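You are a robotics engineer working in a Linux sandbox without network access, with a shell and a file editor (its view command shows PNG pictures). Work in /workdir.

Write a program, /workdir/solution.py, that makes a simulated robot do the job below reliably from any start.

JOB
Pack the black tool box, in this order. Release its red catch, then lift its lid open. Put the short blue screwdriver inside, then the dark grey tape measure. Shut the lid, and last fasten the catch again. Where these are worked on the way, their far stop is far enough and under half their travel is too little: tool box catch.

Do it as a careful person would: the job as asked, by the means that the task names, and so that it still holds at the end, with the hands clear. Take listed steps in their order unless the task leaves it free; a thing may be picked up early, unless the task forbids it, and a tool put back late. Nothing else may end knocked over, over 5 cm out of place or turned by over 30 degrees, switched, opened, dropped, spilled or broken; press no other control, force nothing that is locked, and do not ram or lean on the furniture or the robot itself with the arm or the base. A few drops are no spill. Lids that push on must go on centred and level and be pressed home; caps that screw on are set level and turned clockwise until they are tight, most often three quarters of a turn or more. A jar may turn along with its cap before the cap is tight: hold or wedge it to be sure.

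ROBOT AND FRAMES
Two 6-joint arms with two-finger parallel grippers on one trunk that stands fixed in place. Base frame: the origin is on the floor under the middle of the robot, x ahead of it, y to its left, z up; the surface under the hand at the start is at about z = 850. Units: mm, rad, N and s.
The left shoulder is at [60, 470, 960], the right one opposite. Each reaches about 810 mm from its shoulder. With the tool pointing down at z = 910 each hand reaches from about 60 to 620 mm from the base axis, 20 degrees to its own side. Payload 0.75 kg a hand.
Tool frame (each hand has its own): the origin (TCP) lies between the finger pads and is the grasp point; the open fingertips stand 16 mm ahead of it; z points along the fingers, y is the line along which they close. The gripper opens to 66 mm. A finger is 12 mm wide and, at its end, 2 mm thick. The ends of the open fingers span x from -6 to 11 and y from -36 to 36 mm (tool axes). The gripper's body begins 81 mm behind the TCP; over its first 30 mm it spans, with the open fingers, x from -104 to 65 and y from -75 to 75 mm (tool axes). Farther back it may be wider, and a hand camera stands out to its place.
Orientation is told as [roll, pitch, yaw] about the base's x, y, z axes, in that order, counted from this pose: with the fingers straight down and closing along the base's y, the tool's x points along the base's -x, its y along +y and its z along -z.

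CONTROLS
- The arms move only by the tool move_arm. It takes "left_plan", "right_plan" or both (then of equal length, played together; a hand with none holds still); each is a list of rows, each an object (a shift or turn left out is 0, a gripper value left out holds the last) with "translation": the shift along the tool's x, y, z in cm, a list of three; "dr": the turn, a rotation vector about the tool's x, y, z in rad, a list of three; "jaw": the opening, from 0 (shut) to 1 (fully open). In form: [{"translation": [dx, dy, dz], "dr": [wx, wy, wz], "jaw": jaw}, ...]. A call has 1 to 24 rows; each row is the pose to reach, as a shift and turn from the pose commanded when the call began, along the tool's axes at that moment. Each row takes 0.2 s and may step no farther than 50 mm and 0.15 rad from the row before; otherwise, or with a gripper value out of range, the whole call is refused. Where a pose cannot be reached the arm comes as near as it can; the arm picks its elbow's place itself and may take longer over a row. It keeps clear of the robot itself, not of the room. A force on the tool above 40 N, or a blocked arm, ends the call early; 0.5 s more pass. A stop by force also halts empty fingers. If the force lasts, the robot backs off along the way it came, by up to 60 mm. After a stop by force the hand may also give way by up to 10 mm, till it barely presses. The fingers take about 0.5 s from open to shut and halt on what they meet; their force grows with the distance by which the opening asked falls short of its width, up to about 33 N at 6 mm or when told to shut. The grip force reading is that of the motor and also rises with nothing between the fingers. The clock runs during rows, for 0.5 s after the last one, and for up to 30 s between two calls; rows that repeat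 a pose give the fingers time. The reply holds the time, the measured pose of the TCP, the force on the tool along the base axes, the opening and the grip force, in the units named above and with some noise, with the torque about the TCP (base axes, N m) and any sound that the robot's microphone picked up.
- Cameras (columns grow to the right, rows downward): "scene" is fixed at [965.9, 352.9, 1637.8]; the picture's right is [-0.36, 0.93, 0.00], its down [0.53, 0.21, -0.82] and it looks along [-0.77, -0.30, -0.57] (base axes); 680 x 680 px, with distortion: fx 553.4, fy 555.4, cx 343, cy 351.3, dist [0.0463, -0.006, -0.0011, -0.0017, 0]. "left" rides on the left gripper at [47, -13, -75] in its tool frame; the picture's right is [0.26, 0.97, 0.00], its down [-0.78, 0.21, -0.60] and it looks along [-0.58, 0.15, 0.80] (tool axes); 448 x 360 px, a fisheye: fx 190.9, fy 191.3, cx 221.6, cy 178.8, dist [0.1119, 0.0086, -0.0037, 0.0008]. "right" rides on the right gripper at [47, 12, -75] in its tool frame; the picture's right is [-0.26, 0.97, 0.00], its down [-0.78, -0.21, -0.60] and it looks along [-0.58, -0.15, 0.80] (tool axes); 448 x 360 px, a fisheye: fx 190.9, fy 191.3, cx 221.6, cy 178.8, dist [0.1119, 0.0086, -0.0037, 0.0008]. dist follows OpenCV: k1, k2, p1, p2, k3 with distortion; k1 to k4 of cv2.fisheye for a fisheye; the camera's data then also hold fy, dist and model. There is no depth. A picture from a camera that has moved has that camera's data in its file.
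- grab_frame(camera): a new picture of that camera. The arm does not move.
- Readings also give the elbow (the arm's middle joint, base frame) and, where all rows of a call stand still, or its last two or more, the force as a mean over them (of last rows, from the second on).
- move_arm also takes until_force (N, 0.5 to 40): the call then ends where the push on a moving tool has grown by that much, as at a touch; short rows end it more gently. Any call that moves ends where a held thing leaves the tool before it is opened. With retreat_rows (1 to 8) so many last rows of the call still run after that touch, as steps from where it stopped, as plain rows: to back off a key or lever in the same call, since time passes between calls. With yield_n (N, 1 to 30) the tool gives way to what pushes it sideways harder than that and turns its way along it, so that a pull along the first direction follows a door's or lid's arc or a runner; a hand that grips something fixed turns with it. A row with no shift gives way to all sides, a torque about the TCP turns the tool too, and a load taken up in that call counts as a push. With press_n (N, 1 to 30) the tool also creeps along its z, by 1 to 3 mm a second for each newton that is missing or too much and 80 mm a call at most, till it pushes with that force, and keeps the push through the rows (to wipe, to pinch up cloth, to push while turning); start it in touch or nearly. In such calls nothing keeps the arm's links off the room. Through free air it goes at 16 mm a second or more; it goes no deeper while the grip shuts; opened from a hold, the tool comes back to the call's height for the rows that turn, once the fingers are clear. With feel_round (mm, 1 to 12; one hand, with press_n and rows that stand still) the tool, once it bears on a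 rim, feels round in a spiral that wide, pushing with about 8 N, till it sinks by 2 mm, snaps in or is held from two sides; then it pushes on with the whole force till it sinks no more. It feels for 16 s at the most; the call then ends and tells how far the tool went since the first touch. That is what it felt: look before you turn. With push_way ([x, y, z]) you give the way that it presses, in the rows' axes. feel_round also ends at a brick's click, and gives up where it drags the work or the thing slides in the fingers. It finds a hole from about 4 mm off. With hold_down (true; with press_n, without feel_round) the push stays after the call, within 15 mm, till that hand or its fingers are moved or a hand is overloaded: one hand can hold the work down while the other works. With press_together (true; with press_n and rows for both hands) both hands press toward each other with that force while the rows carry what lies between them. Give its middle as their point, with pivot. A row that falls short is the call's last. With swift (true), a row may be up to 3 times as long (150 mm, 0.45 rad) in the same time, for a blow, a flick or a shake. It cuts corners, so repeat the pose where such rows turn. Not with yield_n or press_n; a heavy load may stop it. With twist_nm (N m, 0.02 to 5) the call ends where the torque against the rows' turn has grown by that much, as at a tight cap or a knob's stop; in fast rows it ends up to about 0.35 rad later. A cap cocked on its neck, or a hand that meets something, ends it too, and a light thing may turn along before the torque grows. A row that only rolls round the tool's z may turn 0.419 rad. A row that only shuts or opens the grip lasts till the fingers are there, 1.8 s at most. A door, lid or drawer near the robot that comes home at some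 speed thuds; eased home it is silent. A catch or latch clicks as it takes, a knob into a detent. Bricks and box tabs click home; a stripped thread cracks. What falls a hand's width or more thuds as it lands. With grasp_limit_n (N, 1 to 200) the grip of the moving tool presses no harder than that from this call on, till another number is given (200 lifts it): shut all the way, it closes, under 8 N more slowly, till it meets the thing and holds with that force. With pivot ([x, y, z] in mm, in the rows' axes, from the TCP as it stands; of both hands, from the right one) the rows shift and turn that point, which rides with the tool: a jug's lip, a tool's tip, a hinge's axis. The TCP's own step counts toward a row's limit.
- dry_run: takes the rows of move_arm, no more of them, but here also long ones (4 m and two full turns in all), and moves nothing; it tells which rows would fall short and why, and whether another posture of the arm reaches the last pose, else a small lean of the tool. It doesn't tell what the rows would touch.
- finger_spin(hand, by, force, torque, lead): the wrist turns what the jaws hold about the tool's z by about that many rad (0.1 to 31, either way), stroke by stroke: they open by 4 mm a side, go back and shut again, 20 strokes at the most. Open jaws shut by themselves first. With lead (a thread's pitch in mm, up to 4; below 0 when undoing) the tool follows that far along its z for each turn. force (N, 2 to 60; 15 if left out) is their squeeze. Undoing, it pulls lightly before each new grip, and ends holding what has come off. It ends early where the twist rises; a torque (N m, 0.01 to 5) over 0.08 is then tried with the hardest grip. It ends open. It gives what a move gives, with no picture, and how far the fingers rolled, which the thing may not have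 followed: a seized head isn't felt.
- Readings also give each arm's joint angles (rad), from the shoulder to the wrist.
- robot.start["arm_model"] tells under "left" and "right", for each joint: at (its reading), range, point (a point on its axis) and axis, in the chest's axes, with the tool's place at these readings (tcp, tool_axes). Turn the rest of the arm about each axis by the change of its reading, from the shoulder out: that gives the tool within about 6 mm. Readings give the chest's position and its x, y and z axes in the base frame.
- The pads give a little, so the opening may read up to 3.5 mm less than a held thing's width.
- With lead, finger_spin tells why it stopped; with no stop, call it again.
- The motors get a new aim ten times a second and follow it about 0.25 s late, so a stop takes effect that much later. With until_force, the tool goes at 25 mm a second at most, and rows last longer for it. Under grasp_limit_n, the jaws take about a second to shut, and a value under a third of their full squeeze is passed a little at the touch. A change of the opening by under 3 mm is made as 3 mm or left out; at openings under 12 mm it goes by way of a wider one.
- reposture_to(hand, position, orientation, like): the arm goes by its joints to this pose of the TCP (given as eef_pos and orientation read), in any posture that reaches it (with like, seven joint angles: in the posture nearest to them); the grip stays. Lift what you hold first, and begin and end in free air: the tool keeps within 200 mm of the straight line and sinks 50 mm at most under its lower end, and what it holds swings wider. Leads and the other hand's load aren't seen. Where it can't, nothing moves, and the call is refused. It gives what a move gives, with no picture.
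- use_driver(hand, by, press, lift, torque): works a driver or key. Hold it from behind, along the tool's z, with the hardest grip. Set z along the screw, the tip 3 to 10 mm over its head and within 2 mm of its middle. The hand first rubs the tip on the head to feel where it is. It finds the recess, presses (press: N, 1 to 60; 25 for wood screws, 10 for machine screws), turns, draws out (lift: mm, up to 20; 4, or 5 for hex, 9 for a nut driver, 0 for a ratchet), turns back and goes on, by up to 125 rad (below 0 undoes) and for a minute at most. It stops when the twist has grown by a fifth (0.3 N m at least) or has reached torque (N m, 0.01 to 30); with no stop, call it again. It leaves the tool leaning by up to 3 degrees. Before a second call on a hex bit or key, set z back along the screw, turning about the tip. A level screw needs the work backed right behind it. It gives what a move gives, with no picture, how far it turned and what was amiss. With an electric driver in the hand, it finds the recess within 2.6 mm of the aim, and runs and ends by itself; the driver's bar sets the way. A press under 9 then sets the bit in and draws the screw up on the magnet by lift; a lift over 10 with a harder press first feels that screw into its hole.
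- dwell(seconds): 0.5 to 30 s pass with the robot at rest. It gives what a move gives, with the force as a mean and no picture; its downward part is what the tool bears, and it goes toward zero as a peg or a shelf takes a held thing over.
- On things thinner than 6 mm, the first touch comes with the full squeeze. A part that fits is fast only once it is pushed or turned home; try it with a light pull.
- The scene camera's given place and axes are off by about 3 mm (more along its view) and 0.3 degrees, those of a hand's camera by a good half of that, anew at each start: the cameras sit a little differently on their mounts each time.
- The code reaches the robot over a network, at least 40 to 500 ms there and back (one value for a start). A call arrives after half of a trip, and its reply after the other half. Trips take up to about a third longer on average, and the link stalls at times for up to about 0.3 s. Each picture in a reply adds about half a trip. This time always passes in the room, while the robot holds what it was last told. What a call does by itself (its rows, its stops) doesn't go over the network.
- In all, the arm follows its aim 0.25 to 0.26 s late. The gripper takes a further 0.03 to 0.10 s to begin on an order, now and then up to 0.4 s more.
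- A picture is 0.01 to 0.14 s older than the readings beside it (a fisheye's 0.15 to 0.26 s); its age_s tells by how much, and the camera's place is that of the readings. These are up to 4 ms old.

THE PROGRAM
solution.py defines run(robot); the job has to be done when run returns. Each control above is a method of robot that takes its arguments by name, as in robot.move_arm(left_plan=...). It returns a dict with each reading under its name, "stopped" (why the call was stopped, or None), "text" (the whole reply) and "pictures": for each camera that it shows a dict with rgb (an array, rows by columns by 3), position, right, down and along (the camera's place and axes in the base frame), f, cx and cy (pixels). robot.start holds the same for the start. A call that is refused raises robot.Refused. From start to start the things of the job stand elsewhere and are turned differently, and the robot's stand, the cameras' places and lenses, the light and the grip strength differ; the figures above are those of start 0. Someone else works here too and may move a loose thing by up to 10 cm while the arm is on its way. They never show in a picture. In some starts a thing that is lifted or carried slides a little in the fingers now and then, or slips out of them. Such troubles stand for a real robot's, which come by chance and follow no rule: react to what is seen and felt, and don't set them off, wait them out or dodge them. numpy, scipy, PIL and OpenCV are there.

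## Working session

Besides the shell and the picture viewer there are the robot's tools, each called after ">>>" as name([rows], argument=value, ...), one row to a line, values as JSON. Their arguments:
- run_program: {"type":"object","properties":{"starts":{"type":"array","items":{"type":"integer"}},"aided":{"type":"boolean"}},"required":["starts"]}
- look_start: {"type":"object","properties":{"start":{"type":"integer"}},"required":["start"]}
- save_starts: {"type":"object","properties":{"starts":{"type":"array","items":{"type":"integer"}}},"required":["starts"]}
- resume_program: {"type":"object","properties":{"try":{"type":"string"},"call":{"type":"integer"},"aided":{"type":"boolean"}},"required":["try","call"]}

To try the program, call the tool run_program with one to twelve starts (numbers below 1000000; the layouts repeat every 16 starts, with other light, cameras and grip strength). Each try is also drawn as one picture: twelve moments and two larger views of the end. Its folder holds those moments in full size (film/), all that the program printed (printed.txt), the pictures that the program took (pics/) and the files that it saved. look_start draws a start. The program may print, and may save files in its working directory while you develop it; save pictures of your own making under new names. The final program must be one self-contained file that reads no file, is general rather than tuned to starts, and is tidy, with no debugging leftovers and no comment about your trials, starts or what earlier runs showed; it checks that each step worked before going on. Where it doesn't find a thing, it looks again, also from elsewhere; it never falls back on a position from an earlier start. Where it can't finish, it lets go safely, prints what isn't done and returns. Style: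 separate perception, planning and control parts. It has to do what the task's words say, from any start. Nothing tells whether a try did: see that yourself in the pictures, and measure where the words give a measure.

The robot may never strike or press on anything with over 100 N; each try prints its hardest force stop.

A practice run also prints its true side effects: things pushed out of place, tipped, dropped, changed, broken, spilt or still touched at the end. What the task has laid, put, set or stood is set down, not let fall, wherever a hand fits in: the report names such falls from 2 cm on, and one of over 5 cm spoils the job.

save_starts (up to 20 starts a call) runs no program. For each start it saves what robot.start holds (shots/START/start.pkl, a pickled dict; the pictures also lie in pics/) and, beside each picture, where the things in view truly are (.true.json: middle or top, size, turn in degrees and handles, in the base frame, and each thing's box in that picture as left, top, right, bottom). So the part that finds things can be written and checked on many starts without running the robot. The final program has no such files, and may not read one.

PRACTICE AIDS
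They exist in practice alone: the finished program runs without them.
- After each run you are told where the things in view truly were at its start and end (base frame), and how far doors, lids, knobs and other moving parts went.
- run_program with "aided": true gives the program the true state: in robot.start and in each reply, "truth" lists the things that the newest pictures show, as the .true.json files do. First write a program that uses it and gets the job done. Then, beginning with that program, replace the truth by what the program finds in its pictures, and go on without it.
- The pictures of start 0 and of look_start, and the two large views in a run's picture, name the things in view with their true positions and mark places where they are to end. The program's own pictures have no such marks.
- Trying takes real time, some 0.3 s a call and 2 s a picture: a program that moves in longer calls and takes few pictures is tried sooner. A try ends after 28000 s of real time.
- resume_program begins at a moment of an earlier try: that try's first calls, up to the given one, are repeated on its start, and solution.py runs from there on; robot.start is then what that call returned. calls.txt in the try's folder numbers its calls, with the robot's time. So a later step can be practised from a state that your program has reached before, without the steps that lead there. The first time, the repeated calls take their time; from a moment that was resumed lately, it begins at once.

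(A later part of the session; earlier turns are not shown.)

```bash
cd /workdir/dev; cat p3a_planning.py p3b_strokes.py
```

```text
# ======================================================================================
# Planning: what the arms can reach, and ways between postures
# ======================================================================================

MAST = Block([-250, -45, BENCH_Z], [-150, 55, 1700])
BENCH = Block([-500, -1500, 0], [1500, 1500, BENCH_Z])
BENCH_THINGS = Block([180, -1500, 0], [1500, 1500, BENCH_Z + 45])
BOX_AREA = Block([150, -380, BENCH_Z], [650, 380, BENCH_Z + 200])
BACK_CORNERS = [Block([690, side * 330, BENCH_Z], [1200, side * 1200, 1500]) for side in (1, -1)]


def hand_blocks(hand, frame=np.eye(4)):
    """The gripper's body in the tool frame: rail, motor, bracket, fisheye and wrist."""
    y = -12 if hand == "left" else 12
    return [Block(low, high, frame) for low, high in (
        ([-35, -76, -107], [30, 76, -80]), ([-60, -22, -142], [20, 22, -107]), ([-112, -24, -146], [-58, 24, -100]),
        ([30, y - 11, -98], [65, y + 11, -74]), ([-42, -42, -215], [42, 42, -142]))]


def surface_points(block, spacing=18):
    grid = np.stack(np.meshgrid(*[np.linspace(-h, h, int(2 * h / spacing) + 2) for h in block.half]), -1).reshape(-1, 3)
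    return place(block.frame, grid[np.isclose(np.abs(grid), block.half).any(1)])


BODY_POINTS = {hand: np.vstack([surface_points(block) for block in hand_blocks(hand)]) for hand in HANDS}


# Balls that cover the arm: share of the way from the elbow to the shoulder and to the wrist, side offset, radius.
LINK_BALLS = np.array([(t, 0, 0, 35) for t in (0.3, 0.4, 0.5, 0.6)] + [(0.2, 0, 0, 45), (0, -0.17, 0, 50)]
                      + [(0, t, side, 21) for t in (-0.08, 0, 0.08, 0.16) for side in (-31, 0, 31)]
                      + [(0, t, 0, 23) for t in np.arange(0.24, 0.67, 0.06)]
                      + [(0, t, 0, 43) for t in (0.75, 0.87)] + [(0, 1, 0, 34)])


def finger_points(gap):
    rings = np.concatenate([finger_outline(gap, side).reshape(-1, 4, 3) for side in (1, -1)], 1)
    return np.concatenate([np.linspace(a, b, 4) for a, b in zip(rings, rings[1:])]).reshape(-1, 3)


def arm_blocks(kinematics, q):
    """An arm at rest, as an obstacle for the other."""
    elbow, wrist, tool = kinematics.links(q)
    blocks = hand_blocks(kinematics.hand, tool) + [Block([-25, -60, -80], [30, 60, 16], tool),
                                                   Block([-75, -75, -110], [75, 75, 30], shift(kinematics.shoulder))]
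    for a, b in ((kinematics.shoulder, elbow), (elbow, wrist)):
        frame = pose(aimed(b - a, np.cross(b - a, Z) + 1e-6 * X), a)
        blocks.append(Block([-50, -40, -60], [50, 40, np.linalg.norm(b - a) + 20], frame))
    return blocks


def lid_obstacles(box, lid):
    """The lid and its handle."""
    top, r, end = box @ lid_turn(lid), HANDLE_RADIUS, HANDLE_HALF_LENGTH + HANDLE_RADIUS
    return [box_block(BOX_RIM, BOX_TOP, top), Block([-r, -end, BOX_TOP], [r, end, HANDLE_Z + r], top)]


def box_obstacles(box, lid):
    return box_walls(box) + [box_block(0, BOX_WALL, box)] + lid_obstacles(box, lid)


def padded_walls(box, inside):
    """The walls for close work, padded on their far side so that nothing seems to pass through them."""
    return box_walls(box, 30) if inside else [box_block(0, BOX_RIM, box)]


def catch_obstacle(box):
    return Block([BOX_HALF_DEPTH, -60, 75], [TAB_HIGH[0], 16, BOX_TOP], box)


Station = namedtuple("Station", "poses cost obstacles")
Stroke = namedtuple("Stroke", "cost hand postures")


class Planner:
    """Tests postures of one arm and finds clear ways between them. Postures are true joint angles."""

    def __init__(self, kinematics, world):
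        self.kinematics, self.world, self.hand = kinematics, world, kinematics.hand

    def ease(self, q):
        """The least angle left to a joint's stop, a straight elbow or a straight wrist; below 0 is out of reach."""
        read = q - self.world.offsets(self.hand)
        low = np.maximum(self.kinematics.low + rad(3), rad([-150, -90, 28, -160, 16, -180]))
        high = np.minimum(self.kinematics.high - rad(3), rad([150, 90, 160, 160, 180, 180]))
        return np.nan_to_num(np.minimum(read - low, high - read).min(-1), nan=-np.pi)

    def clearance(self, q, obstacles, gap=FULL_GAP, load=()):
        """The room left round the arm in each posture. gap None leaves the fingers out;
        load holds points of a carried thing, in the tool frame."""
        elbow, wrist, tool = self.kinematics.links(np.atleast_2d(q))
        own = np.vstack([BODY_POINTS[self.hand], np.reshape(load, (-1, 3))] + ([] if gap is None else [finger_points(gap)]))
        across = unit(np.cross(Z, wrist - self.kinematics.shoulder))
        upper, fore, sideways, radius = LINK_BALLS.T[:, :, None]
        balls = (elbow[:, None] + upper * (self.kinematics.shoulder - elbow)[:, None]
                 + fore * (wrist - elbow)[:, None] + sideways * across[:, None])
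        points = own @ np.swapaxes(tool[:, :3, :3], 1, 2) + tool[:, None, :3, 3]
        middles, reach = points.mean(1), np.linalg.norm(own - own.mean(0), axis=1).max()
        room = np.min([(block.distance(balls) - radius.T).min(1) for block in obstacles], 0)
        for block in sorted(obstacles, key=lambda block: block.distance(middles[0])):
            near = (block.distance(middles) - reach < room) & (room > -20)
            if near.any():
                room[near] = np.minimum(room[near], block.distance(points[near]).min(1))
        return room

    def strain(self, q, obstacles, gap=FULL_GAP, load=(), room=14.0):
        """A cost for each posture that grows near the arm's limits, as the elbow straightens, and near obstacles."""
        ease = self.ease(q)
        cost = 3 * np.maximum(1 - ease / rad(20), 0) ** 2 + (np.maximum(rad(85) - q[:, 2], 0) / rad(30)) ** 2
        reached = ease > 0
        if reached.any():
            tight = np.maximum(1 - self.clearance(q[reached], obstacles, gap, load) / room, 0)
            cost[reached] += np.where(tight < 0.8, 8 * tight ** 2, np.inf)
        return np.where(reached, cost, np.inf)

    def stroke(self, stations, gap=FULL_GAP, load=(), room=14.0, near=None, stiffness=1.0):
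        """Picks one tool pose at each station so that the whole is cheap and smooth,
        beginning near a posture if one is given."""
        chains, totals = np.reshape([] if near is None else near, (1, -1 if near is not None else 0, 6)), np.zeros(1)
        for station in stations:
            q = self.kinematics.posture(station.poses)
            cost = station.cost + self.strain(q, station.obstacles, gap, load, room)
            q, cost = q[np.isfinite(cost)], cost[np.isfinite(cost)]
            if len(q) == 0:
                return Stroke(np.inf, self.hand, None)
            steps = np.zeros((1, len(q)))
            if chains.shape[1]:
                steps = (((q - chains[:, -1, None]) / rad(12)) ** 2).sum(-1) * (stiffness if station is stations[0] else 1)
            best = (totals[:, None] + steps).argmin(0)
            totals = totals[best] + steps[best, np.arange(len(q))] + cost
            chains = np.concatenate([chains[best], q[:, None]], 1)
        return Stroke(totals.min() / len(stations), self.hand, chains[totals.argmin(), -len(stations):])

    def way(self, start, goal, obstacles, gap=FULL_GAP, load=()):
        """Postures from start to goal with good room round the arm, or as much as the two ends have.
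        With a load, a low and plain way counts for more than a wide berth."""
        ends = self.clearance([start, goal], obstacles, gap, load)
        tips = self.kinematics.tool([start, goal])[:, :3, 3]
        plain, search = self._plain, self._search
        for find, room, slack in ([(plain, 30, 3), (plain, 22, 3), (plain, 15, 4), (search, 15, 6)] if len(load) else
                                  [(plain, 30, 3), (search, 30, 3), (plain, 15, 6), (search, 15, 6)]):
            def clear(a, b):
                q = np.linspace(a, b, int(np.abs((b - a) * [600, 600, 400, 250, 250, 150]).max() / 15) + 2)
                from_ends = np.linalg.norm(self.kinematics.tool(q)[:, None, :3, 3] - tips, axis=2)
                need = np.minimum(room, (ends - slack + 0.15 * np.maximum(from_ends - 30, 0)).min(1))
                return all((self.clearance(q[k::4], obstacles, gap, load) >= need[k::4]).all()
                           for k in range(min(4, len(q))))

            route = find(start, goal, clear)
            if route:
                return route[1:]
        raise Trouble(f"no clear way for the {self.hand} arm")

    def _plain(self, start, goal, clear):
        """The straight way, or one with a single corner that is no higher than it has to be."""
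        if clear(start, goal):
            return [start, goal]
        low, high = sorted((start, goal), key=lambda q: self.kinematics.tool(q)[2, 3])
        tools = self.kinematics.tool(np.linspace(high, low, 6))
        tools[:, 2, 3] = tools[0, 2, 3]
        shifts = [shift(x, 0, up) for x in (0, -50, 50, -100) for up in (0, 20)]
        corners = self.kinematics.posture(np.concatenate([aside @ tools[1:] for aside in shifts]))
        for via in corners[self.ease(corners) > 0]:
            if clear(start, via) and clear(via, goal):
                return [start, via, goal]
        return None

    def _search(self, start, goal, clear):
        """Grows a tree of clear moves from either end until the two can be joined."""
        rng, trees = np.random.default_rng(0), ([[start]], [[goal]])
        for attempt in range(400):
            mine, theirs = trees[attempt % 2], trees[1 - attempt % 2]
            branch = mine[rng.integers(len(mine))]
            step = rng.normal(size=6) * rad([18, 14, 16, 18, 18, 18]) + rad([0, -8, -6, 0, 4, 0])
            via = branch[-1] + rng.uniform(0.3, 1) * (step + rng.uniform(0, 0.4) * (theirs[0][0] - branch[-1]))
            if self.ease(via) > 0 and clear(via, branch[-1]):
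                mine.append(branch + [via])
                for twig in sorted(theirs, key=lambda b: np.abs(b[-1] - via).sum())[:2]:
                    if clear(via, twig[-1]):
                        route = mine[-1] + twig[::-1]
                        return self._tightened(route[::-1] if attempt % 2 else route, clear)
        return None

    @staticmethod
    def _tightened(route, clear):
        """Drops the corners of a way that aren't needed and draws the others in."""
        for _ in range(4):
            for k in range(len(route) - 2, 0, -1):
                before, after = route[k - 1], route[k + 1]
                nearer = 0.7 * route[k] + 0.15 * (before + after)
                if clear(before, after):
                    del route[k]
                elif clear(before, nearer) and clear(nearer, after):
                    route[k] = nearer
        return route


# ======================================================================================
# Planning: strokes on the catch and the lid
# ======================================================================================

CATCH_GAP, HANDLE_GAP, FORK_GAP = 44.0, 40.0, 56.0
HANDOVER, LID_SAG = rad(25), 10.0
SIGHTING_POSES = [([0, 260, 290], [0, 0, -60]), ([-110, 60, 260], [0, 0, -30]), ([-130, 30, 230], [-30, -20, 0]),
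                  ([-60, 290, 260], [-20, 0, -70]), ([60, 320, 220], [-30, 0, -100])]
RELEASE_PLAY, HIGH_HOVER, LOW_HOVER, ROOMY_Y, DRAG_PRESS = 14.0, 120.0, 55.0, 100.0, 13.0
HAND_CAMERA = shift(47, 0, -75)


def choices(*ranges):
    """Every combination of the values, as one flat array for each range."""
    return [grid.ravel() for grid in np.meshgrid(*ranges, indexing="ij")]


def catch_stations(box, start, end, obstacles):
    """One finger's inner face sweeps the tab from one angle to another and a little beyond.

    The hand slants toward the side that the tab swings to, and leans away from the box.
    """
    slant, lean, flip = choices(rad(np.arange(20, 61, 5)), rad(np.arange(-4, 57, 4)), [0, np.pi])
    axes = turn(X, slant) @ turn(Y, lean + np.pi) @ turn(Z, flip)
    cost = ((slant - rad(42)) / rad(20)) ** 2 + ((lean - rad(25)) / rad(30)) ** 2
    way = np.sign(end - start)
    to_tip = axes[:, :, 2] * FINGER_TIP + turn(X, slant) @ Y * way * CATCH_GAP / 2

    def station(angle, off, back=0.0):
        skew = np.clip(way * (slant - angle), 0, 1)
        z = 119 - 7 * np.minimum(skew / rad(20), 1)
        y = (TAB_HIGH if way > 0 else TAB_LOW)[1] + way * (off + np.minimum((TAB_HIGH[2] - z) * np.tan(skew), 18))
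        tip = place(catch_turn(angle), np.stack([np.full_like(y, 125), y, z], 1))
        return Station(box @ pose(axes, tip - to_tip - back * axes[:, :, 2]), cost, obstacles)

    return ([station(start, 10, 35), station(start, 10)] + [station(angle, 0) for angle in np.linspace(start, end, 6)]
            + [station(end, -5), station(end, 8), station(end, 8, 35)])


def end_of(box, hand):
    """The sign of the box's y at the end that is nearer to a hand."""
    return np.sign(box[1, 1]) * side_of(hand)


def lid_stations(box, grips, cost, angles, fixtures, back):
    """The hand comes up to the lid, goes round with it, and draws back."""
    def station(angle, back=0.0):
        obstacles = fixtures + box_obstacles(box, angle)[:-1]
        return Station(box @ lid_turn(angle) @ grips @ shift(0, 0, -back), cost, obstacles)

    steps = np.linspace(*angles, int(abs(angles[1] - angles[0]) / rad(11)) + 2)
    return [station(steps[0], back)] + [station(angle) for angle in steps] + [station(steps[-1], back)]


def handle_stations(box, hand, angles, fixtures):
    """The fingers pinch the handle's bar, which may roll between them as the lid swings."""
    end = end_of(box, hand)
    roll, lean, flip = choices(rad(np.arange(-50, 31, 10)), rad(np.arange(0, 51, 10)), [np.pi / 2, -np.pi / 2])
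    grips = pose(turn(-Y, roll) @ turn(-X, end * lean + np.pi) @ turn(Z, flip), [0, end * 20, HANDLE_Z])
    cost = ((roll + rad(15)) / rad(40)) ** 2 + (lean / rad(70)) ** 2
    return lid_stations(box, grips, cost, angles, fixtures, 50)


def handle_angle(tool):
    """The lid's angle when its handle is in the tool. The height tells it even if the box has slid."""
    back, up = -LID_HINGE[0], HANDLE_Z - LID_HINGE[2]
    height = tool[2, 3] - BENCH_Z - LID_HINGE[2]
    return max(np.arcsin(min(height / np.hypot(back, up), 1)) - np.arctan2(up, back), 0)


def fork_stations(box, hand, angles, fixtures):
    """The open fingers lie over and under the lid's edge near a front corner, and it rests on one of them."""
    end = end_of(box, hand)
    swivel, tilt, flip = choices(rad(np.arange(-30, 91, 10)), rad([-14, -7, 0, 7, 14]), [np.pi / 2, -np.pi / 2])
    axes = turn(Z, -end * swivel) @ turn(X, end * np.pi / 2 + tilt) @ turn(Z, flip + np.pi / 2)
    grips = pose(axes, [55, end * 155, (BOX_RIM + BOX_TOP) / 2]) @ shift(0, 0, -33)
    cost = (tilt / rad(12)) ** 2 + (swivel / rad(90)) ** 2
    return lid_stations(box, grips, cost, angles, fixtures, 65)


def blindness(poses, spot, radius, obstacles):
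    """For each tool pose, the share of a ring round a spot that is hidden from the hand's camera."""
    eyes, points = (poses @ HAND_CAMERA)[:, None, :3, 3], spot + radius * ring(8) @ [X, Y]
    return np.any([block.hides(eyes, points) for block in obstacles], 0).mean(1)


def pointing_down(point, tilts):
    """Tool poses at a point, leaning every way by each tilt and turned every way, and the tilt of each."""
    bearing, tilt, yaw = choices(rad(np.arange(0, 360, 45)), rad(tilts), rad(np.arange(0, 360, 30)))
    return pose(turn(Z, bearing) @ turn(Y, tilt) @ turn(Z, yaw - bearing) @ DOWN, point), tilt


def look_station(point, distance, obstacles):
    """The hand points at a spot from above, from where it sees most round it."""
    poses, tilt = pointing_down(point, [0, 12, 25])
    poses = poses @ shift(0, 0, -distance)
    return Station(poses, (tilt / rad(20)) ** 2 + 8 * blindness(poses, point + 15 * Z, 80, obstacles), obstacles)


def pick_stations(frame, grip, obstacles):
    """Along the fingers to a grip, best with the thing in sight, and then straight up."""
    high, low = (frame @ grip.entry @ shift(0, 0, -back) for back in (HIGH_HOVER, LOW_HOVER))
    hovers = [Station(np.array([high, shift(0, 0, HIGH_HOVER - LOW_HOVER) @ low]), np.array([0, 10]), obstacles),
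              Station(low[None], 15 * blindness(low[None], frame[:3, 3] + 25 * Z, 10, obstacles), obstacles)]
    return hovers + [Station(frame @ T[None], 0, obstacles) for T in (grip.entry, grip.pick, shift(0, 0, 70) @ grip.pick)]


def roomier(box, point):
    """A place clear of the box's walls, on the same side of them as a point."""
    x, y, z = place(inverse(box), point)
    if in_box(box, point):
        return place(box, [0, np.clip(y, -ROOMY_Y, ROOMY_Y), z])
    return place(box, [x, np.sign(y) * max(abs(y), 2 * BOX_HALF_LENGTH - ROOMY_Y), z])


def drag_stations(start, end, obstacles):
    """The tips of the shut fingers come down on a point, go to another, and rise."""
    poses, tilt = pointing_down(start, [0, 15, 28, 40])
    poses, way = poses @ shift(0, 0, -FINGER_TIP), end - start
    steps = [LOW_HOVER * Z, 0 * Z, way / 2, way, way + LOW_HOVER * Z]
    return [Station(shift(step) @ poses, (tilt / rad(25)) ** 2, obstacles) for step in steps]


def stow_stations(box, hand, grip, obstacles):
    """Straight down into the open box, best in the hand's own half, till the thing it holds meets the floor."""
    yaw, x, y = choices(rad(np.arange(0, 360, 15)), [-30, -10, 10, 30, 50], [-70, 0, 60, 90, 120, 150])
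    spots = box @ pose(turn(Z, yaw), np.stack([x, end_of(box, hand) * y, 0 * x], 1)) @ grip
    return [Station(shift(0, 0, z) @ spots, ((y - ROOMY_Y) / 70) ** 2, obstacles) for z in (BOX_RIM + 40, 80, BOX_WALL + 2)]


def bounding_block(shape, frame):
    points = shape_points(shape)
    return Block(points.min(0), points.max(0), frame)


def load_points(shape, grip):
    """A held thing's surface in the tool frame."""
    return surface_points(bounding_block(shape, inverse(grip)), 25)
```

```bash
cd /workdir/dev; cat p4_control.py p5_rig.py
```

```text
# ======================================================================================
# Control
# ======================================================================================

class Arm:
    """Moves one arm along true postures, making up for its joint offsets, sag and friction."""

    ROWS, ROW_MM, ROW_RAD = 24, 46.0, 0.138

    def __init__(self, link, kinematics, world):
        self.link, self.kinematics, self.world, self.hand = link, kinematics, world, kinematics.hand
        self.heading = np.zeros(6)
        self.anchor()

    def anchor(self):
        """Reckons the commanded pose afresh from the readings; the arm has to hang free."""
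        self.command = self.kinematics.tool(self.read_q + self._lead(self.read_q))

    @property
    def read_q(self):
        return self.kinematics.read(self.link.reply)

    @property
    def q(self):
        return self.read_q + self.world.offsets(self.hand)

    @property
    def tool(self):
        return self.kinematics.tool(self.q)

    @property
    def gap(self):
        return self.link.reply[self.hand + "_finger_gap"]

    def view(self, screens, load=()):
        picture = self.link.picture(self.hand)
        return View(self.hand, picture, screens, self.kinematics.tool(self.read_q), self.read_q, self.gap, load)

    def blocks(self):
        return arm_blocks(self.kinematics, self.q)

    def _lead(self, q):
        """How far the command has to lead the joints at this posture, going the way they head."""
        wrist = self.kinematics.links(q)[1] - self.kinematics.shoulder
        lever = np.hypot(wrist[0], wrist[1]) / 500
        sag = np.array([0, 0.35 - 1.75 * lever, -0.25, 0, -0.25, 0])
        friction = np.array([0.15, 0.15 + 0.85 * lever, 0.35, 0.15, 0.2, 0.15])
        return rad(sag + friction * self.heading)

    def _head(self, step):
        self.heading = np.clip(self.heading + step / rad(0.3), -1, 1)

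    def _paced(self, postures, speed):
        """The way through the postures, one posture a row, easing in and out."""
        q = np.vstack([np.linspace(a, b, 12)[:-1] for a, b in zip(postures, postures[1:])] + [postures[-1]])
        tools = self.kinematics.tool(q)
        mm = np.linalg.norm(np.diff(tools[:, :3, 3], axis=0), axis=1)
        angle = np.linalg.norm(rotvec(np.swapaxes(tools[:-1, :3, :3], 1, 2) @ tools[1:, :3, :3]), axis=1)
        done = np.r_[0, np.cumsum(np.max([mm, 300 * angle, 200 * np.abs(np.diff(q, axis=0)).max(1)], 0) + 1e-9)]
        pace = np.ones(int(done[-1] / speed) + 2)
        pace[[0, -1]] = 0.5
        at = np.cumsum(pace) / pace.sum() * done[-1]
        return np.transpose([np.interp(at, done, column) for column in q.T])

    def _aims(self, route):
        """The commands that take the tool through a row of postures."""
        before, aims = self.read_q, []
        for q in route - self.world.offsets(self.hand):
            self._head(q - before)
            aims.append(self.kinematics.tool(q + self._lead(q)))
            before = q
        return aims + aims[-1:]

    def follow(self, postures, speed=36.0, gap=None, rise=0.0):
        """Goes through the postures at speed mm a row, aiming rise mm higher for a load. Joint friction can pass
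        for a force, so it goes on after such a stop as long as it gains way. False if it doesn't get through."""
        route = self._paced(np.vstack([self.q, *postures]), speed)
        for attempt in range(3):
            if self._play(shift(0, 0, rise) @ self._aims(route), gap):
                return True
            done = np.abs(route - self.q).sum(1).argmin()
            if "force" not in (self.link.reply["stopped"] or "") or (attempt and done < 2):
                break
            route = route[done:]
        return False

    def nudge(self, up):
        """Raises the command by some mm, or lowers it."""
        self._play([shift(0, 0, up * share) @ self.command for share in (0.3, 0.7, 1, 1)])

    def step(self, by):
        """Shifts the tool a little from where it is, through free air."""
        goal = self.kinematics.posture(shift(by) @ self.tool)
        if not np.isnan(goal).any():
            self.follow([goal], 5)
            self.settle(goal, within=3)

    def distance_to(self, goal):
        return apart(self.tool, self.kinematics.tool(goal))[0]

    def settle(self, goal, within=2.0, tries=4):
        """Trims the command until the arm rests in the posture; gives the distance left at the tool."""
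        target = self.kinematics.tool(goal)
        for _ in range(tries):
            distance, angle = apart(self.tool, target)
            if distance < within and angle < rad(1.5):
                break
            step, before = np.clip(goal - self.q, -0.04, 0.04), self._lead(self.read_q)
            self._head(np.where(np.abs(step) > rad(0.15), 2 * step, 0))
            q = self.kinematics.posture(self.command) + step + 0.8 * (self._lead(self.read_q) - before)
            if np.isnan(q).any() or not self._play([self.kinematics.tool(q)] * 2):
                break
        return self.distance_to(goal)

    def push_home(self, goal):
        """Trims toward a posture that lies just beyond a stop, for as long as the hand still gains way."""
        left = self.distance_to(goal)
        for _ in range(3):
            before, left = left, self.settle(goal, tries=1)
            if before - left < 2:
                break

    def set_gap(self, gap):
        self._play([self.command] * 4, gap)

    def _play(self, aims, gap=None):
        """Sends the commands as rows. False if the arm stopped or fell short."""
        poses = [self.command]
        for aim in aims:
            distance, angle = apart(poses[-1], aim)
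            poses += line(poses[-1], aim, 25) if distance > self.ROW_MM or angle > self.ROW_RAD else [aim]
        for part in np.array_split(poses[1:], -(-(len(poses) - 1) // self.ROWS)):
            jaw = {} if gap is None else {"jaw": float(np.clip(gap / FULL_GAP, 0, 1))}
            rows = [{"translation": (step[:3, 3] / 10).tolist(), "dr": rotvec(step[:3, :3]).tolist(), **jaw}
                    for step in inverse(self.command) @ part]
            reply = self.link.call("move_arm", **{self.hand + "_plan": rows})
            self.command = part[-1]
            if reply["stopped"]:
                self.heading, self.command = np.zeros(6), self.kinematics.tool(self.read_q)
                return False
            if "out of reach" in reply["text"]:
                self.anchor()
                return False
        return True


class Link:
    """The line to the robot; keeps the newest readings."""

    def __init__(self, robot):
        self.robot, self.reply = robot, robot.start

    def call(self, name, **arguments):
        try:
            self.reply = getattr(self.robot, name)(**arguments)
        except self.robot.Refused as refusal:
            raise Trouble(f"the robot refused a move: {refusal}") from None
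        return self.reply

    def picture(self, camera):
        return self.robot.grab_frame(camera=camera)["pictures"][camera]


class Rig:
    """Both arms and the cameras, with what is known of the scene."""

    def __init__(self, robot):
        self.link = Link(robot)
        kinematics = {hand: Kinematics(hand, robot.start) for hand in HANDS}
        self.world = World(kinematics)
        self.arms = {hand: Arm(self.link, kinematics[hand], self.world) for hand in HANDS}
        self.planners = {hand: Planner(kinematics[hand], self.world) for hand in HANDS}
        self.box_found = False

    def fixtures(self, hand):
        """What a hand has to keep clear of, the bench and the box aside."""
        return [MAST, *BACK_CORNERS, *self.arms[other(hand)].blocks()]

    def obstacles(self, hand, low=False):
        """What a hand has to keep clear of on its way; low lets it go among the things on the bench."""
        box = self.world.box()
        of_box = box_obstacles(box, self.world.lid) + [catch_obstacle(box)] if self.box_found else [BOX_AREA]
        return self.fixtures(hand) + of_box + [BENCH] + [BENCH_THINGS] * (not low)

    def travel(self, hand, goal, gap=None, load=(), low=False):
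        """Takes an arm to a posture by a clear way, gently if it carries something."""
        arm = self.arms[hand]
        way = self.planners[hand].way(arm.q, goal, self.obstacles(hand, low), max(arm.gap, gap or 0), load)
        if not arm.follow(way, 15 if len(load) else 36, gap):
            raise Trouble(f"the {hand} arm was stopped on its way")
        arm.anchor()

    def park(self, hand, swing=0.0):
        """Holds a hand high at its own side."""
        arm = self.arms[hand]
        goal = rad([side_of(hand) * swing, -17, 83, 0, 114, 0])
        if np.abs(goal - arm.q).max() > rad(6):
            self.travel(hand, goal)

    def withdraw(self, hand):
        """Draws a hand back along its fingers, as far as the arm allows."""
        arm = self.arms[hand]
        postures = arm.kinematics.posture(np.array([arm.tool @ shift(0, 0, -back) for back in range(10, 71, 10)]))
        postures = postures[np.cumprod(self.planners[hand].ease(postures) > -rad(2)) > 0]
        if len(postures):
            arm.follow(postures, 12)

    def stand_clear(self):
        """Frees both hands from whatever they are at and parks them, as far as that can be done."""
        for hand, arm in self.arms.items():
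            try:
                if self.planners[hand].clearance(arm.q, self.obstacles(hand))[0] < 15:
                    arm.set_gap(max(arm.gap, HANDLE_GAP))
                    self.withdraw(hand)
                self.park(hand)
            except Trouble as trouble:
                print(f"While standing clear: {trouble}.")

    def scene_view(self):
        return View("scene", self.link.picture("scene"), [block for arm in self.arms.values() for block in arm.blocks()])

    def hand_view(self, hand, load=()):
        return self.arms[hand].view(self.arms[other(hand)].blocks(), load)

    def align(self, view, with_tab=True):
        """Refines the box's place and the arm's offsets by a hand's view; False if the box isn't as expected."""
        self.world.loosen(World.OFFSETS[view.name], rad(0.25))
        for most_surprise in (4, 6):
            fit = self.world.fit([view], with_tab)
            if fit and fit.share > 0.68 and fit.surprise < most_surprise:
                self.world.accept(fit)
                return True
            self.box_nudged(10)
        return False

    def look_down(self, hand, point, distance):
        """A hand's view of a spot on the bench; None if the arm can't get there."""
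        station = look_station([*point[:2], BENCH_Z], distance, self.obstacles(hand))
        stroke = self.planners[hand].stroke([station], room=40, near=self.arms[hand].q, stiffness=0.03)
        if stroke.postures is None:
            return None
        self.travel(hand, stroke.postures[0], gap=FULL_GAP)
        return self.hand_view(hand)

    def overviews(self):
        """Views in which to search for the box, each from another place or with the arms elsewhere."""
        for swing in (0, 50):
            for hand in HANDS:
                self.park(hand, swing)
            yield self.scene_view()
        for hand in HANDS:
            for x in (230, 480):
                view = self.look_down(hand, [x, 0], 330)
                if view:
                    yield view
            self.park(hand)

    def find_box(self, lids):
        """Finds the box afresh, with its lid at one of the given angles, and has each hand sight it."""
        world = self.world
        if self.box_found:
            world.loosen(World.CATCH_ANGLE, rad(10))
        for view in self.overviews():
            fits = []
            for lid in lids:
                world.assume(World.LID_ANGLE, lid, 1e-4)
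                fits.append(world.find_box(view))
            fit = max(filter(None, fits), key=lambda fit: fit.score, default=None)
            if fit and fit.share > 0.6 and fit.score > 35:
                world.accept(fit)
                self.box_found = True
                if all(self._sight_box(hand) for hand in HANDS):
                    return
        raise Trouble("the tool box can't be found")

    def _sight_box(self, hand):
        """Looks at the box in several postures, which shows how far the arm's readings are off."""
        self.park(other(hand))
        box, side, good = self.world.box(), side_of(hand), 0
        frame = box @ pose(turn(Z, 0 if box[0, 0] > 0 else np.pi))
        for (x, y, z), (roll, pitch, yaw) in SIGHTING_POSES:
            axes = Rotation.from_euler("xyz", [side * roll, pitch, side * yaw], degrees=True).as_matrix() @ DOWN
            q = self.arms[hand].kinematics.posture(frame @ pose(axes, [x, side * y, z]))
            if good < 3 and np.isfinite(self.planners[hand].strain(q[None], self.obstacles(hand), room=100)[0]):
                self.travel(hand, q, gap=FULL_GAP)
                good += self.align(self.hand_view(hand))
        self.park(hand)
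        return good > 0

    def take_up(self, hand, stations, gap):
        """Begins a stroke: goes to its first station, sights the box from there, and enters the second.

        stations is called for the stations as the newest estimate has them. Gives the postures from the second on.
        """
        arm, near = self.arms[hand], None
        for looks in range(4):
            stroke = self.planners[hand].stroke(stations(), gap, near=near)
            if stroke.postures is None:
                raise Trouble(f"the {hand} arm can't reach its work")
            if looks and arm.distance_to(stroke.postures[0]) < 25:
                if arm.follow(stroke.postures[:2], 12) and arm.settle(stroke.postures[1]) < 6:
                    return stroke.postures[1:]
                break
            near = stroke.postures[0]
            self.travel(hand, near, gap)
            if not self.align(self.hand_view(hand)):
                raise Trouble("the box doesn't look as expected")
        raise Trouble(f"the {hand} hand didn't get to its place")

    def box_nudged(self, by=2.5):
        """The box may have slid by some mm."""
        self.world.loosen(World.BOX, [by, by, 0, by / BOX_HALF_LENGTH])
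```

```bash
cd /workdir/dev; cat p2b_world.py; cat dbg.py drop.py devutil.py
```

```text
# ======================================================================================
# Perception: where the box is, and where the hands truly are
# ======================================================================================

BODY, LID, CATCH = range(3)
Marks = namedtuple("Marks", "point along outward part")


def block_edges(block, eye, part, outline_only=False):
    """Points on the edges of a block that face the eye; outward is set on its outline."""
    marks, axes = [], block.frame[:3, :3].T
    for a in range(3):
        b, c = (a + 1) % 3, (a + 2) % 3
        for first, second in [(s * axes[b], t * axes[c]) for s in (1, -1) for t in (1, -1)]:
            middle = block.frame[:3, 3] + first * block.half[b] + second * block.half[c]
            facing = [(eye - middle) @ normal > 0 for normal in (first, second)]
            if not any(facing) or (outline_only and all(facing)):
                continue
            steps = np.arange(-block.half[a] + 2, block.half[a] - 1, 2.0)
            outward = 0 * first if all(facing) else first + second
            marks += [(middle + axes[a] * s, axes[a], outward, part) for s in steps]
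    return marks


def rod_edges(start, end, radius, eye, part):
    along = unit(np.subtract(end, start))
    side = unit(np.cross(along, eye - start))
    return [(start + along * s + side * radius * k, along, 0 * side, part)
            for k in (1, -1) for s in np.arange(0, np.linalg.norm(np.subtract(end, start)), 2.0)]


def part_frames(lid, catch):
    return np.stack([np.eye(4), lid_turn(lid), catch_turn(catch)])


def box_marks(eye, lid, catch, with_tab=True):
    """The box's edges that can be seen from the eye, each in the frame of its own part."""
    frames = part_frames(lid, catch)
    lid_eye, catch_eye = (place(inverse(frames[part]), eye) for part in (LID, CATCH))
    if lid < rad(2):
        solids = [box_block(0, BOX_TOP)]
        marks = block_edges(solids[0], eye, BODY)
    else:
        solids = [box_block(0, BOX_RIM), box_block(BOX_RIM, BOX_TOP, frames[LID])]
        marks = block_edges(solids[0], eye, BODY) + block_edges(box_block(BOX_RIM, BOX_TOP), lid_eye, LID)
    end, bend = HANDLE_HALF_LENGTH, 14
    marks += rod_edges(np.array([0, bend - end, HANDLE_Z]), [0, end - bend, HANDLE_Z], HANDLE_RADIUS, lid_eye, LID)
    for y in (end, -end):
        marks += rod_edges(np.array([0, y, BOX_TOP + 3]), [0, y, HANDLE_Z - bend], HANDLE_RADIUS, lid_eye, LID)
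    if with_tab:
        marks += block_edges(Block(TAB_LOW, TAB_HIGH), catch_eye, CATCH, outline_only=True)
    marks = Marks(*map(np.array, zip(*marks)))
    points = carried(frames, marks.part, marks.point)
    return pick(marks, ~np.any([solid.hides(eye, points) for solid in solids], 0))


def pick(marks, which):
    return Marks(*(field[which] for field in marks))


def carried(frames, part, points):
    return np.einsum("nij,nj->ni", frames[part, :3, :3], points) + frames[part, :3, 3]


def edge_candidates(view, pixels, normal, darker_inside, red, reach, count=8):
    """For each mark, the strongest picture edges across it: their offsets and weights."""
    offsets = np.arange(-reach, reach + 0.25, 0.5)
    probe = pixels[:, None] + offsets[:, None] * normal[:, None]
    gx, gy = (sample(g, probe) for g in view.slopes("grey"))
    if red.any():
        gx[red], gy[red] = (-sample(g, probe[red]) for g in view.slopes("red"))
    signed = gx * normal[:, :1] + gy * normal[:, 1:]
    across, along = np.abs(signed), np.abs(gx * normal[:, 1:] - gy * normal[:, :1])
    before, after = np.roll(across, 1, 1), np.roll(across, -1, 1)
    peak = (across > before) & (across >= after) & (across > 0.012)
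    peak[:, [0, -1]] = False
    weight = peak * across / (across + 0.03) * np.clip(1 - (2 * along / (across + 1e-6)) ** 2, 0, 1)
    weight *= np.where(darker_inside[:, None] & (signed < 0), np.where(red, 0, 0.6)[:, None], 1)
    exact = offsets + 0.25 * (after - before) / np.maximum(2 * across - after - before, 1e-9)
    best = np.argsort(-weight, 1)[:, :count]
    return np.take_along_axis(exact, best, 1), np.take_along_axis(weight, best, 1)


def best_alignment(slope, offset, weight, worth, prior, reach, tries, spread):
    """The step, in units of the prior's deviation, that lays most marks on picture edges.

    slope gives each mark's motion in pixels per unit step. Many random steps are scored,
    and the best are refined under a tolerance that narrows.
    """
    grid, rows = np.arange(-reach, reach + 0.25, 0.5), np.arange(len(slope))
    rng, size = np.random.default_rng(0), slope.shape[1]
    steps = np.vstack([np.zeros((1, size)), rng.normal(size=(tries, size)) * spread])

    def cells(steps):
        return np.clip(np.round((steps @ slope.T + reach) * 2).astype(int), 0, len(grid) - 1)

    for tolerance, keep in ((5, 200), (3, 100), (2, 40), (1.2, 10), (1, 1)) if tries else ((1.2, 1),):
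        tolerance = min(tolerance, reach / 4 + 0.3)
        pull = weight[:, :, None] * np.exp(-0.5 * ((offset[:, :, None] - grid) / tolerance) ** 2)
        target, pull = np.take_along_axis(offset, pull.argmax(1), 1), pull.max(1)
        pull[:, [0, -1]] = 0
        score = pull[rows, cells(steps)] @ worth - 0.5 * ((steps + prior) ** 2).sum(1)
        steps = steps[np.argsort(-score)[:keep]]
        for _ in range(4):
            at = cells(steps)
            w = pull[rows, at] * worth / tolerance ** 2
            information = (slope.T * w[:, None, :]) @ slope + np.eye(size)
            steps = np.linalg.solve(information, ((w * target[rows, at]) @ slope - prior)[..., None])[..., 0]
    return steps[0], information[0], pull[rows, cells(steps)][0]


Fit = namedtuple("Fit", "state spread share score surprise")


class World:
    """A Kalman estimate of the box's pose, its lid and catch angles, the offsets between each
    arm's joint readings and its true joint angles, and the error of each camera's mount."""

    BOX, LID_ANGLE, CATCH_ANGLE = slice(0, 4), 4, 5
    OFFSETS = {"left": slice(6, 12), "right": slice(12, 18)}
    MOUNTS = {"left": slice(18, 24), "right": slice(24, 30), "scene": slice(30, 36)}

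    def __init__(self, kinematics):
        self.kinematics = kinematics
        self.state, self.spread = np.zeros(36), np.zeros((36, 36))
        self.assume(self.BOX, [0, 0, BENCH_Z, 0], [1, 1, 1, 1])
        self.assume(self.LID_ANGLE, 0, 1e-4)
        self.assume(self.CATCH_ANGLE, 0, rad(1))
        self.assume(self.MOUNTS["scene"], 0, [4, 4, 6] + [rad(0.35)] * 3)
        for hand in HANDS:
            self.assume(self.MOUNTS[hand], 0, [1, 1, 1.5] + [rad(0.2)] * 3)
            self.spread[self.OFFSETS[hand], self.OFFSETS[hand]] = self._offset_prior(kinematics[hand])

    @staticmethod
    def _offset_prior(kinematics):
        """Joint offsets may turn the hand by degrees, but shift a hanging tool only a little."""
        q = rad([0, 0, 90, 0, 90, 0])
        slope = (kinematics.tool(q + 1e-4 * np.eye(6))[:, :3, 3] - kinematics.tool(q)[:3, 3]).T / 1e-4
        return inverse(np.diag(rad([2, 1.5, 1.5, 5, 3, 3]) ** -2.0) + slope.T @ slope / 8.0 ** 2)

    def assume(self, where, value, deviation):
        """Sets part of the state afresh."""
        index = np.atleast_1d(np.arange(len(self.state))[where])
        self.state[index] = value
        self.spread[index, :] = self.spread[:, index] = 0
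        self.spread[index, index] = np.square(deviation)

    def loosen(self, where, deviation):
        index = np.atleast_1d(np.arange(len(self.state))[where])
        self.spread[index, index] += np.square(deviation)

    def box(self, state=None):
        x, y, z, yaw = (self.state if state is None else state)[self.BOX]
        return pose(turn(Z, yaw), [x, y, z])

    @property
    def lid(self):
        return self.state[self.LID_ANGLE]

    @property
    def catch(self):
        return self.state[self.CATCH_ANGLE]

    def offsets(self, hand):
        return self.state[self.OFFSETS[hand]]

    def camera(self, view, state=None):
        """The true pose of a view's camera."""
        state = self.state if state is None else state
        error = state[self.MOUNTS[view.name]]
        frame = view.frame
        if view.name in HANDS:
            frame = self.kinematics[view.name].tool(view.q + state[self.OFFSETS[view.name]]) @ view.mount
        return frame @ pose(Rotation.from_rotvec(error[3:]).as_matrix(), error[:3])

    def box_to_camera(self, view, state=None):
        return inverse(self.camera(view, state)) @ self.box(state)

    def _pixels(self, view, state, part, points):
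        frames = self.box_to_camera(view, state) @ part_frames(state[self.LID_ANGLE], state[self.CATCH_ANGLE])
        return view.project(carried(frames, part, points))

    def _measure(self, view, state, reach, with_tab):
        """The marks in one view, evenly spaced in the picture, and the edges found across them."""
        eye = inverse(self.box_to_camera(view, state))[:3, 3]
        marks = box_marks(eye, state[self.LID_ANGLE], state[self.CATCH_ANGLE], with_tab)
        pixels, ahead, outside = (self._pixels(view, state, marks.part, marks.point + step)
                                  for step in (0, marks.along, marks.outward))
        stride = 2 * np.linalg.norm(ahead - pixels, axis=1)
        keep = np.diff(np.floor(np.cumsum(stride) / 4), prepend=0) > 0
        near = cv2.dilate(view.usable, np.ones((reach, reach), np.uint8)) if reach > 20 else view.usable
        keep &= sample(near, pixels) > 0.99
        points = carried(self.box(state) @ part_frames(state[self.LID_ANGLE], state[self.CATCH_ANGLE]), marks.part, marks.point)
        for screen in view.screens:
            keep &= ~screen.hides(view.frame[:3, 3], points)
        marks, pixels = pick(marks, keep), pixels[keep]
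        normal = unit((ahead[keep] - pixels)[:, ::-1] * [1, -1])
        side = ((outside[keep] - pixels) * normal).sum(1)
        normal[side < 0] *= -1
        return marks, pixels, normal, edge_candidates(view, pixels, normal, side != 0, marks.part == CATCH, reach)

    def fit(self, views, with_tab=True, tries=4000):
        """Aligns the box's model with the edges in the views; None if too little of it shows."""
        used = np.zeros(len(self.state), bool)
        used[:6] = True
        for view in views:
            used[self.MOUNTS[view.name]] = True
            if view.name in HANDS:
                used[self.OFFSETS[view.name]] = True
        root = np.linalg.cholesky(self.spread[np.ix_(used, used)])
        basis = np.linalg.solve(root, self.spread[used]).T
        total = np.zeros(used.sum())
        for reach, count, spread in ((44, tries, 1.0), (12, tries // 4, 0.25), (5, 0, 0), (4, 0, 0)):
            state, found = self.state + basis @ total, []
            for view in views:
                marks, pixels, normal, (offset, weight) = self._measure(view, state, reach, with_tab)
                slope = [((self._pixels(view, state + 0.01 * b, marks.part, marks.point) - pixels) * normal).sum(1)
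                         for b in basis.T]
                found.append((100 * np.transpose(slope), offset, weight, np.where(marks.part == CATCH, 1.5, 0.5)))
            slope, offset, weight, worth = map(np.concatenate, zip(*found))
            if len(slope) < 30:
                return None
            step, information, hit = best_alignment(slope, offset, weight, worth, total, reach, count, spread)
            total = total + step
        spread = self.spread - basis @ (np.eye(len(total)) - inverse(information)) @ basis.T
        return Fit(self.state + basis @ total, spread, np.mean(hit > 0.15), hit @ worth, np.linalg.norm(total))

    def accept(self, fit):
        self.state, self.spread = fit.state.copy(), fit.spread.copy()

    def agreement(self, view, state, tolerance=3.0, with_tab=False):
        """How many of the model's marks lie near a picture edge, and how many are in view."""
        offset, weight = self._measure(view, state, int(2 * tolerance + 1), with_tab)[3]
        return (weight * np.exp(-0.5 * (offset / tolerance) ** 2)).max(1, initial=0).sum(), len(weight)

    def on_level(self, view, pixels, z):
        """Where the sight lines of pixels meet the level plane at height z."""
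        camera = self.camera(view)
        rays = view.rays(pixels) @ camera[:3, :3].T
        return camera[:3, 3] + rays * (z - camera[2, 3]) / np.minimum(rays[..., 2:], -1e-6)

    def find_box(self, view):
        """Searches a view for the box: where it was last seen, and with every red spot tried as the
        catch's tab and the box turned every way about it."""
        labels, count = ndimage.label((ndimage.gaussian_filter(view.channel("red"), 0.7) > 0.5) & (view.usable > 0))
        tab = place(catch_turn(self.catch), (TAB_LOW + TAB_HIGH) / 2)
        guesses = [(np.inf, self.state[self.BOX].copy())]
        for label in range(1, count + 1):
            pixels = np.argwhere(labels == label)[:, ::-1]
            spot = self.on_level(view, pixels.mean(0), BENCH_Z + tab[2])
            area = len(pixels) * (np.linalg.norm(spot - view.frame[:3, 3]) / view.lens["f"]) ** 2
            r, g, b = view.rgb[labels == label].mean(0)
            if not (40 < area < 1500 and 0 < spot[0] < 750 and abs(spot[1]) < 450 and g - b < 0.4 * (r - g)):
                continue
            for yaw in rad(np.arange(-180, 180, 3.0)):
                state = self.state.copy()
                state[self.BOX] = [*(spot - turn(Z, yaw) @ tab)[:2], BENCH_Z, yaw]
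                guesses.append((self.agreement(view, state, 4.0)[0], state[self.BOX]))
        before, fits = Fit(self.state.copy(), self.spread.copy(), 0, 0, 0), []
        for _, guess in sorted(guesses, key=lambda g: -g[0])[:6]:
            self.assume(self.BOX, guess, [10, 10, 1, rad(3)])
            fits.append(self.fit([view], tries=1000))
            self.accept(before)
        return max(filter(None, fits), key=lambda fit: fit.score, default=None)


from S import *
def wrap(cls,name,post=None):
    f=getattr(cls,name)
    def g(self,*a,**k):
        note(f'> {name}',*[x if isinstance(x,str) else (round(float(deg(x))) if isinstance(x,float) else getattr(x,'name','')) for x in a])
        r=f(self,*a,**k)
        if post: post(self,r,*a)
        return r
    setattr(cls,name,g)
def T(n): return thing(LOG.get('truth'),n)
for n in ('open','shut','_take_edge','_take_handle','_swing_edge','_lower_handle','_confirm','_slip_out'): wrap(LidWork,n)
wrap(LidWork,'_raise_handle',lambda s,r,*a: note('  lid est',deg(s.world.lid).round(1)))
wrap(CatchWork,'_push'); wrap(CatchWork,'_measure',lambda s,r,*a: note('  CATCH est',deg(s.world.catch).round(1),'true',T('tool box catch').get('now')))
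for n in ('stow','_pick','_put','_find','_lower','_release','_drag'): wrap(Stowing,n)
wrap(Stowing,'_choose_grip',lambda s,r,*a: note('  grip',r and (r[0],r[1].width,r[1].pick[:3,2:].T.round(2).tolist())))
wrap(Rig,'find_box')
_fit=World.fit
def fit(self,views,with_tab=True,tries=4000):
    f=_fit(self,views,with_tab,tries)
    if tries==4000:
        tb=truth_box(LOG['truth']) if T('tool box catch') and T('tool box lid') else None
        note('  FIT',f and np.round([f.share,f.score,f.surprise],2).tolist(),f and deg(f.state[4:6]).round(1).tolist(),'err',f and tb is not None and np.r_[f.state[:2]-tb[:2],deg((f.state[3]-tb[3]+np.pi)%(2*np.pi)-np.pi)].round(1).tolist())
    return f
World.fit=fit
_best=Search.best
def best(self):
    r=_best(self); x=T('stubby screwdriver' if self.item.name[0]=='s' else 'tape measure')
    note('  SEE',self.item.name[:4],x.get('handles',[x.get('centre')])[0],x.get('yaw'),x.get('tilt'),[(s.frame[:2,3].round().tolist(),round(deg(np.arctan2(s.frame[1,0],s.frame[0,0]))),int(s.shape.grips[0].width)) for s in [r] if s])
    return r
Search.best=best
_again=Search.again
def again(self,e):
    s=_again(self,e); note('  AGAIN','blind' if s is e else s and (s.frame[:2,3].round().tolist(),round(deg(np.arctan2(s.frame[1,0],s.frame[0,0])))))
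    return s
Search.again=again
run=guarded(run)
from S import *
_put=Stowing._put; _stow=Stowing.stow; ARMED=[0]; ROUNDS=3
def put(self,held):
    if not ARMED[0]: 
        r=_put(self,held); ARMED.append(r); return r
    ARMED[0]=0; arm=self.rig.arms[held.hand]; P=self.rig.planners[held.hand]
    box=self.world.box(); rng=np.random.default_rng(int(arm.tool[0,3]*100))
    for _ in range(30):
        spot=box@pose(turn(Z,rng.uniform(0,6.3)),[rng.uniform(-60,60),end_of(box,held.hand)*rng.uniform(110,195),rng.uniform(150,165)])@held.grip.hold
        st=P.stroke([Station(spot[None],0,self._surroundings(held.hand,True))],47,near=arm.q,stiffness=.02)
        if st.cost<8: break
    try:
        self._carry(held,st.postures[0])
    except Exception as e: note('hook',e)
    note('> FORCED DROP',place(inverse(box),arm.tool[:3,3]).round())
    arm.set_gap(open_gap(held.grip.width))
    return False
def stow(self,item):
    for k in range(ROUNDS):
        ARMED[:]=[1]; t0=self.rig.link.reply['clock']
        if k: self.stowed.pop()
        try: _stow(self,item); r='ok' if ARMED[-1] is True else 'LEFT'
        except Trouble as e: r='TROUBLE '+str(e); self.stowed.append(self.stowed[-1] if self.stowed else MAST); self.rig.stand_clear()
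        print('RESULT',item.name[:4],k,r,round(self.rig.link.reply['clock']-t0)); note('> RESULT',r)
        if r!='ok': break
Stowing._put=put; Stowing.stow=stow
LidWork.shut=lambda self:None
_tt=CatchWork.turn_to
CatchWork.turn_to=lambda self,g: _tt(self,g) if g else None
import pickle, time, glob, json, sys
np.set_printoptions(suppress=True,linewidth=200)
deg=np.degrees
def truth_box(truth):
    t={x['name']:x for x in truth}
    c=np.array(t['tool box catch']['pivot']);l=np.array(t['tool box lid']['pivot'])
    u=c-l;u[2]=0;u/=np.linalg.norm(u);o=(c+l)/2+2*u
    return np.array([o[0],o[1],850,np.arctan2(u[1],u[0])])
def thing(truth,n):
    for x in truth or []:
        if x['name']==n: return x
    return {}
def read_tool(r,h): return pose(Rotation.from_euler('xyz',r[h+'_orientation']).as_matrix()@np.diag([-1.,1,-1]), r[h+'_eef_pos'])
def gam(v,s=1):
    im=(255*(v.rgb/255.)**0.7).astype(np.uint8)
    return im if s==1 else cv2.resize(im,None,fx=s,fy=s,interpolation=cv2.INTER_CUBIC)
def drawfit(w,v,state=None,s=1):
    state=w.state if state is None else state
    im=gam(v,s); m,p,n,(o,wt)=w._measure(v,state,4,True)
    hit=(wt*np.exp(-.5*o**2)).max(1) if len(p) else []
    for a,h in zip(p,hit): cv2.circle(im,tuple(np.round((a+.5)*s-.5).astype(int)),1,(0,255,0) if h>.15 else (255,0,0),-1)
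    return im
def sheet(ims,n,name='/workdir/tmp/a.png'):
    H=max(i.shape[0] for i in ims);W=max(i.shape[1] for i in ims)
    ims=[np.pad(i,((0,H-i.shape[0]),(0,W-i.shape[1]),(0,0))) for i in ims]
    while len(ims)%n: ims.append(np.zeros_like(ims[0]))
    cv2.imwrite(name,np.vstack([np.hstack(ims[i:i+n]) for i in range(0,len(ims),n)])[...,::-1])

LOG={'views':[],'calls':[]}
def note(*a):
    with open('notes.txt','a') as f: print(*a,file=f)
def tnow(reply,name):
    return thing(reply.get('truth'),name).get('now')
def instrument():
    call0=Link.call
    def call(self,name,**kw):
        r=call0(self,name,**kw)
        h='left' if 'left_plan' in kw else 'right'
        LOG['calls'].append((name,kw,{k:v for k,v in r.items() if k!='pictures'}))
        self.n=getattr(self,'n',0)+1
        snd=[l for l in r['text'].split('\n') if 'sound' in l.lower() or 'heard' in l.lower() or 'microph' in l.lower()]
        note(f"  c{self.n} {name} {h[0]} rows{len(kw.get(h+'_plan',[]))} t{r['clock']:.0f} pos{np.round(r[h+'_eef_pos']).tolist()} F{np.round(r[h+'_ft_force']).tolist()} gap{r[h+'_finger_gap']} g{r[h+'_grip_force']} stop={r['stopped']}",'OOR' if 'out of reach' in r['text'] else '',snd or '',tnow(r,'tool box catch'),tnow(r,'tool box lid'))
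        return r
    Link.call=call
    pic0=Link.picture
    def picture(self,c):
        self.n=getattr(self,'n',0)+1
        r=self.robot.grab_frame(camera=c); self.truth=r.get('truth')
        LOG['truth']=self.truth
        return r['pictures'][c]
    Link.picture=picture
    init0=View.__init__
    def init(self,name,picture,screens=(),tool=None,q=None,gap=None,load=()):
        init0(self,name,picture,screens,tool,q,gap,load)
        w=LOG.get('world')
        LOG['views'].append(dict(args=(name,picture,tool,q,gap,load),screens=[(b.frame,b.half) for b in screens],truth=LOG.get('truth'),state=None if w is None else w.state.copy(),spread=None if w is None else w.spread.copy()))
        note(f"  view {len(LOG['views'])-1} {name}")
    View.__init__=init
    winit=World.__init__
    def wi(self,k):
        winit(self,k); LOG['world']=self
    World.__init__=wi
    fit0=World.accept
def save_log(robot):
    pickle.dump(dict(views=LOG['views'],calls=LOG['calls'],start={k:v for k,v in robot.start.items()}),open('log.pkl','wb'))
def load_log(d):
    L=pickle.load(open(glob.glob(f'/workdir/runs/{d}*/log.pkl')[0],'rb')); st=L['start']
    K={h:Kinematics(h,st) for h in HANDS}
    def get(i):
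        e=L['views'][i]; w=World(K); w.state,w.spread=e['state'].copy(),e['spread'].copy()
        a=e['args']; return View(a[0],a[1],[Block(-h,h,f) for f,h in e.get('screens',[])],*a[2:]),w,e['truth']
    return L,get
def guarded(fn):
    def run(robot):
        instrument()
        try: fn(robot)
        except Exception:
            import traceback; traceback.print_exc(limit=-4,file=sys.stdout)
        save_log(robot)
    return run
class Fake:
    def __init__(s,st): s.start=st
def rig_at(d,c,view):
    """A rig as it was after call number c, with the estimate of a view."""
    L,get=load_log(d); p=glob.glob(f'/workdir/runs/{d}*/notes.txt')[0]
    ls=[int(l.split()[0][1:]) for l in open(p) if l.startswith('  c')]
    st=dict(L['start']); st.update(L['calls'][ls.index(c)][2]); rig=Rig(Fake(st))
    e=L['views'][view]; rig.world.state,rig.world.spread=e['state'].copy(),e['spread'].copy(); rig.box_found=True
    return rig
def ground_frame(x,y,yaw): return pose(turn(Z,yaw),[x,y,BENCH_Z])
```

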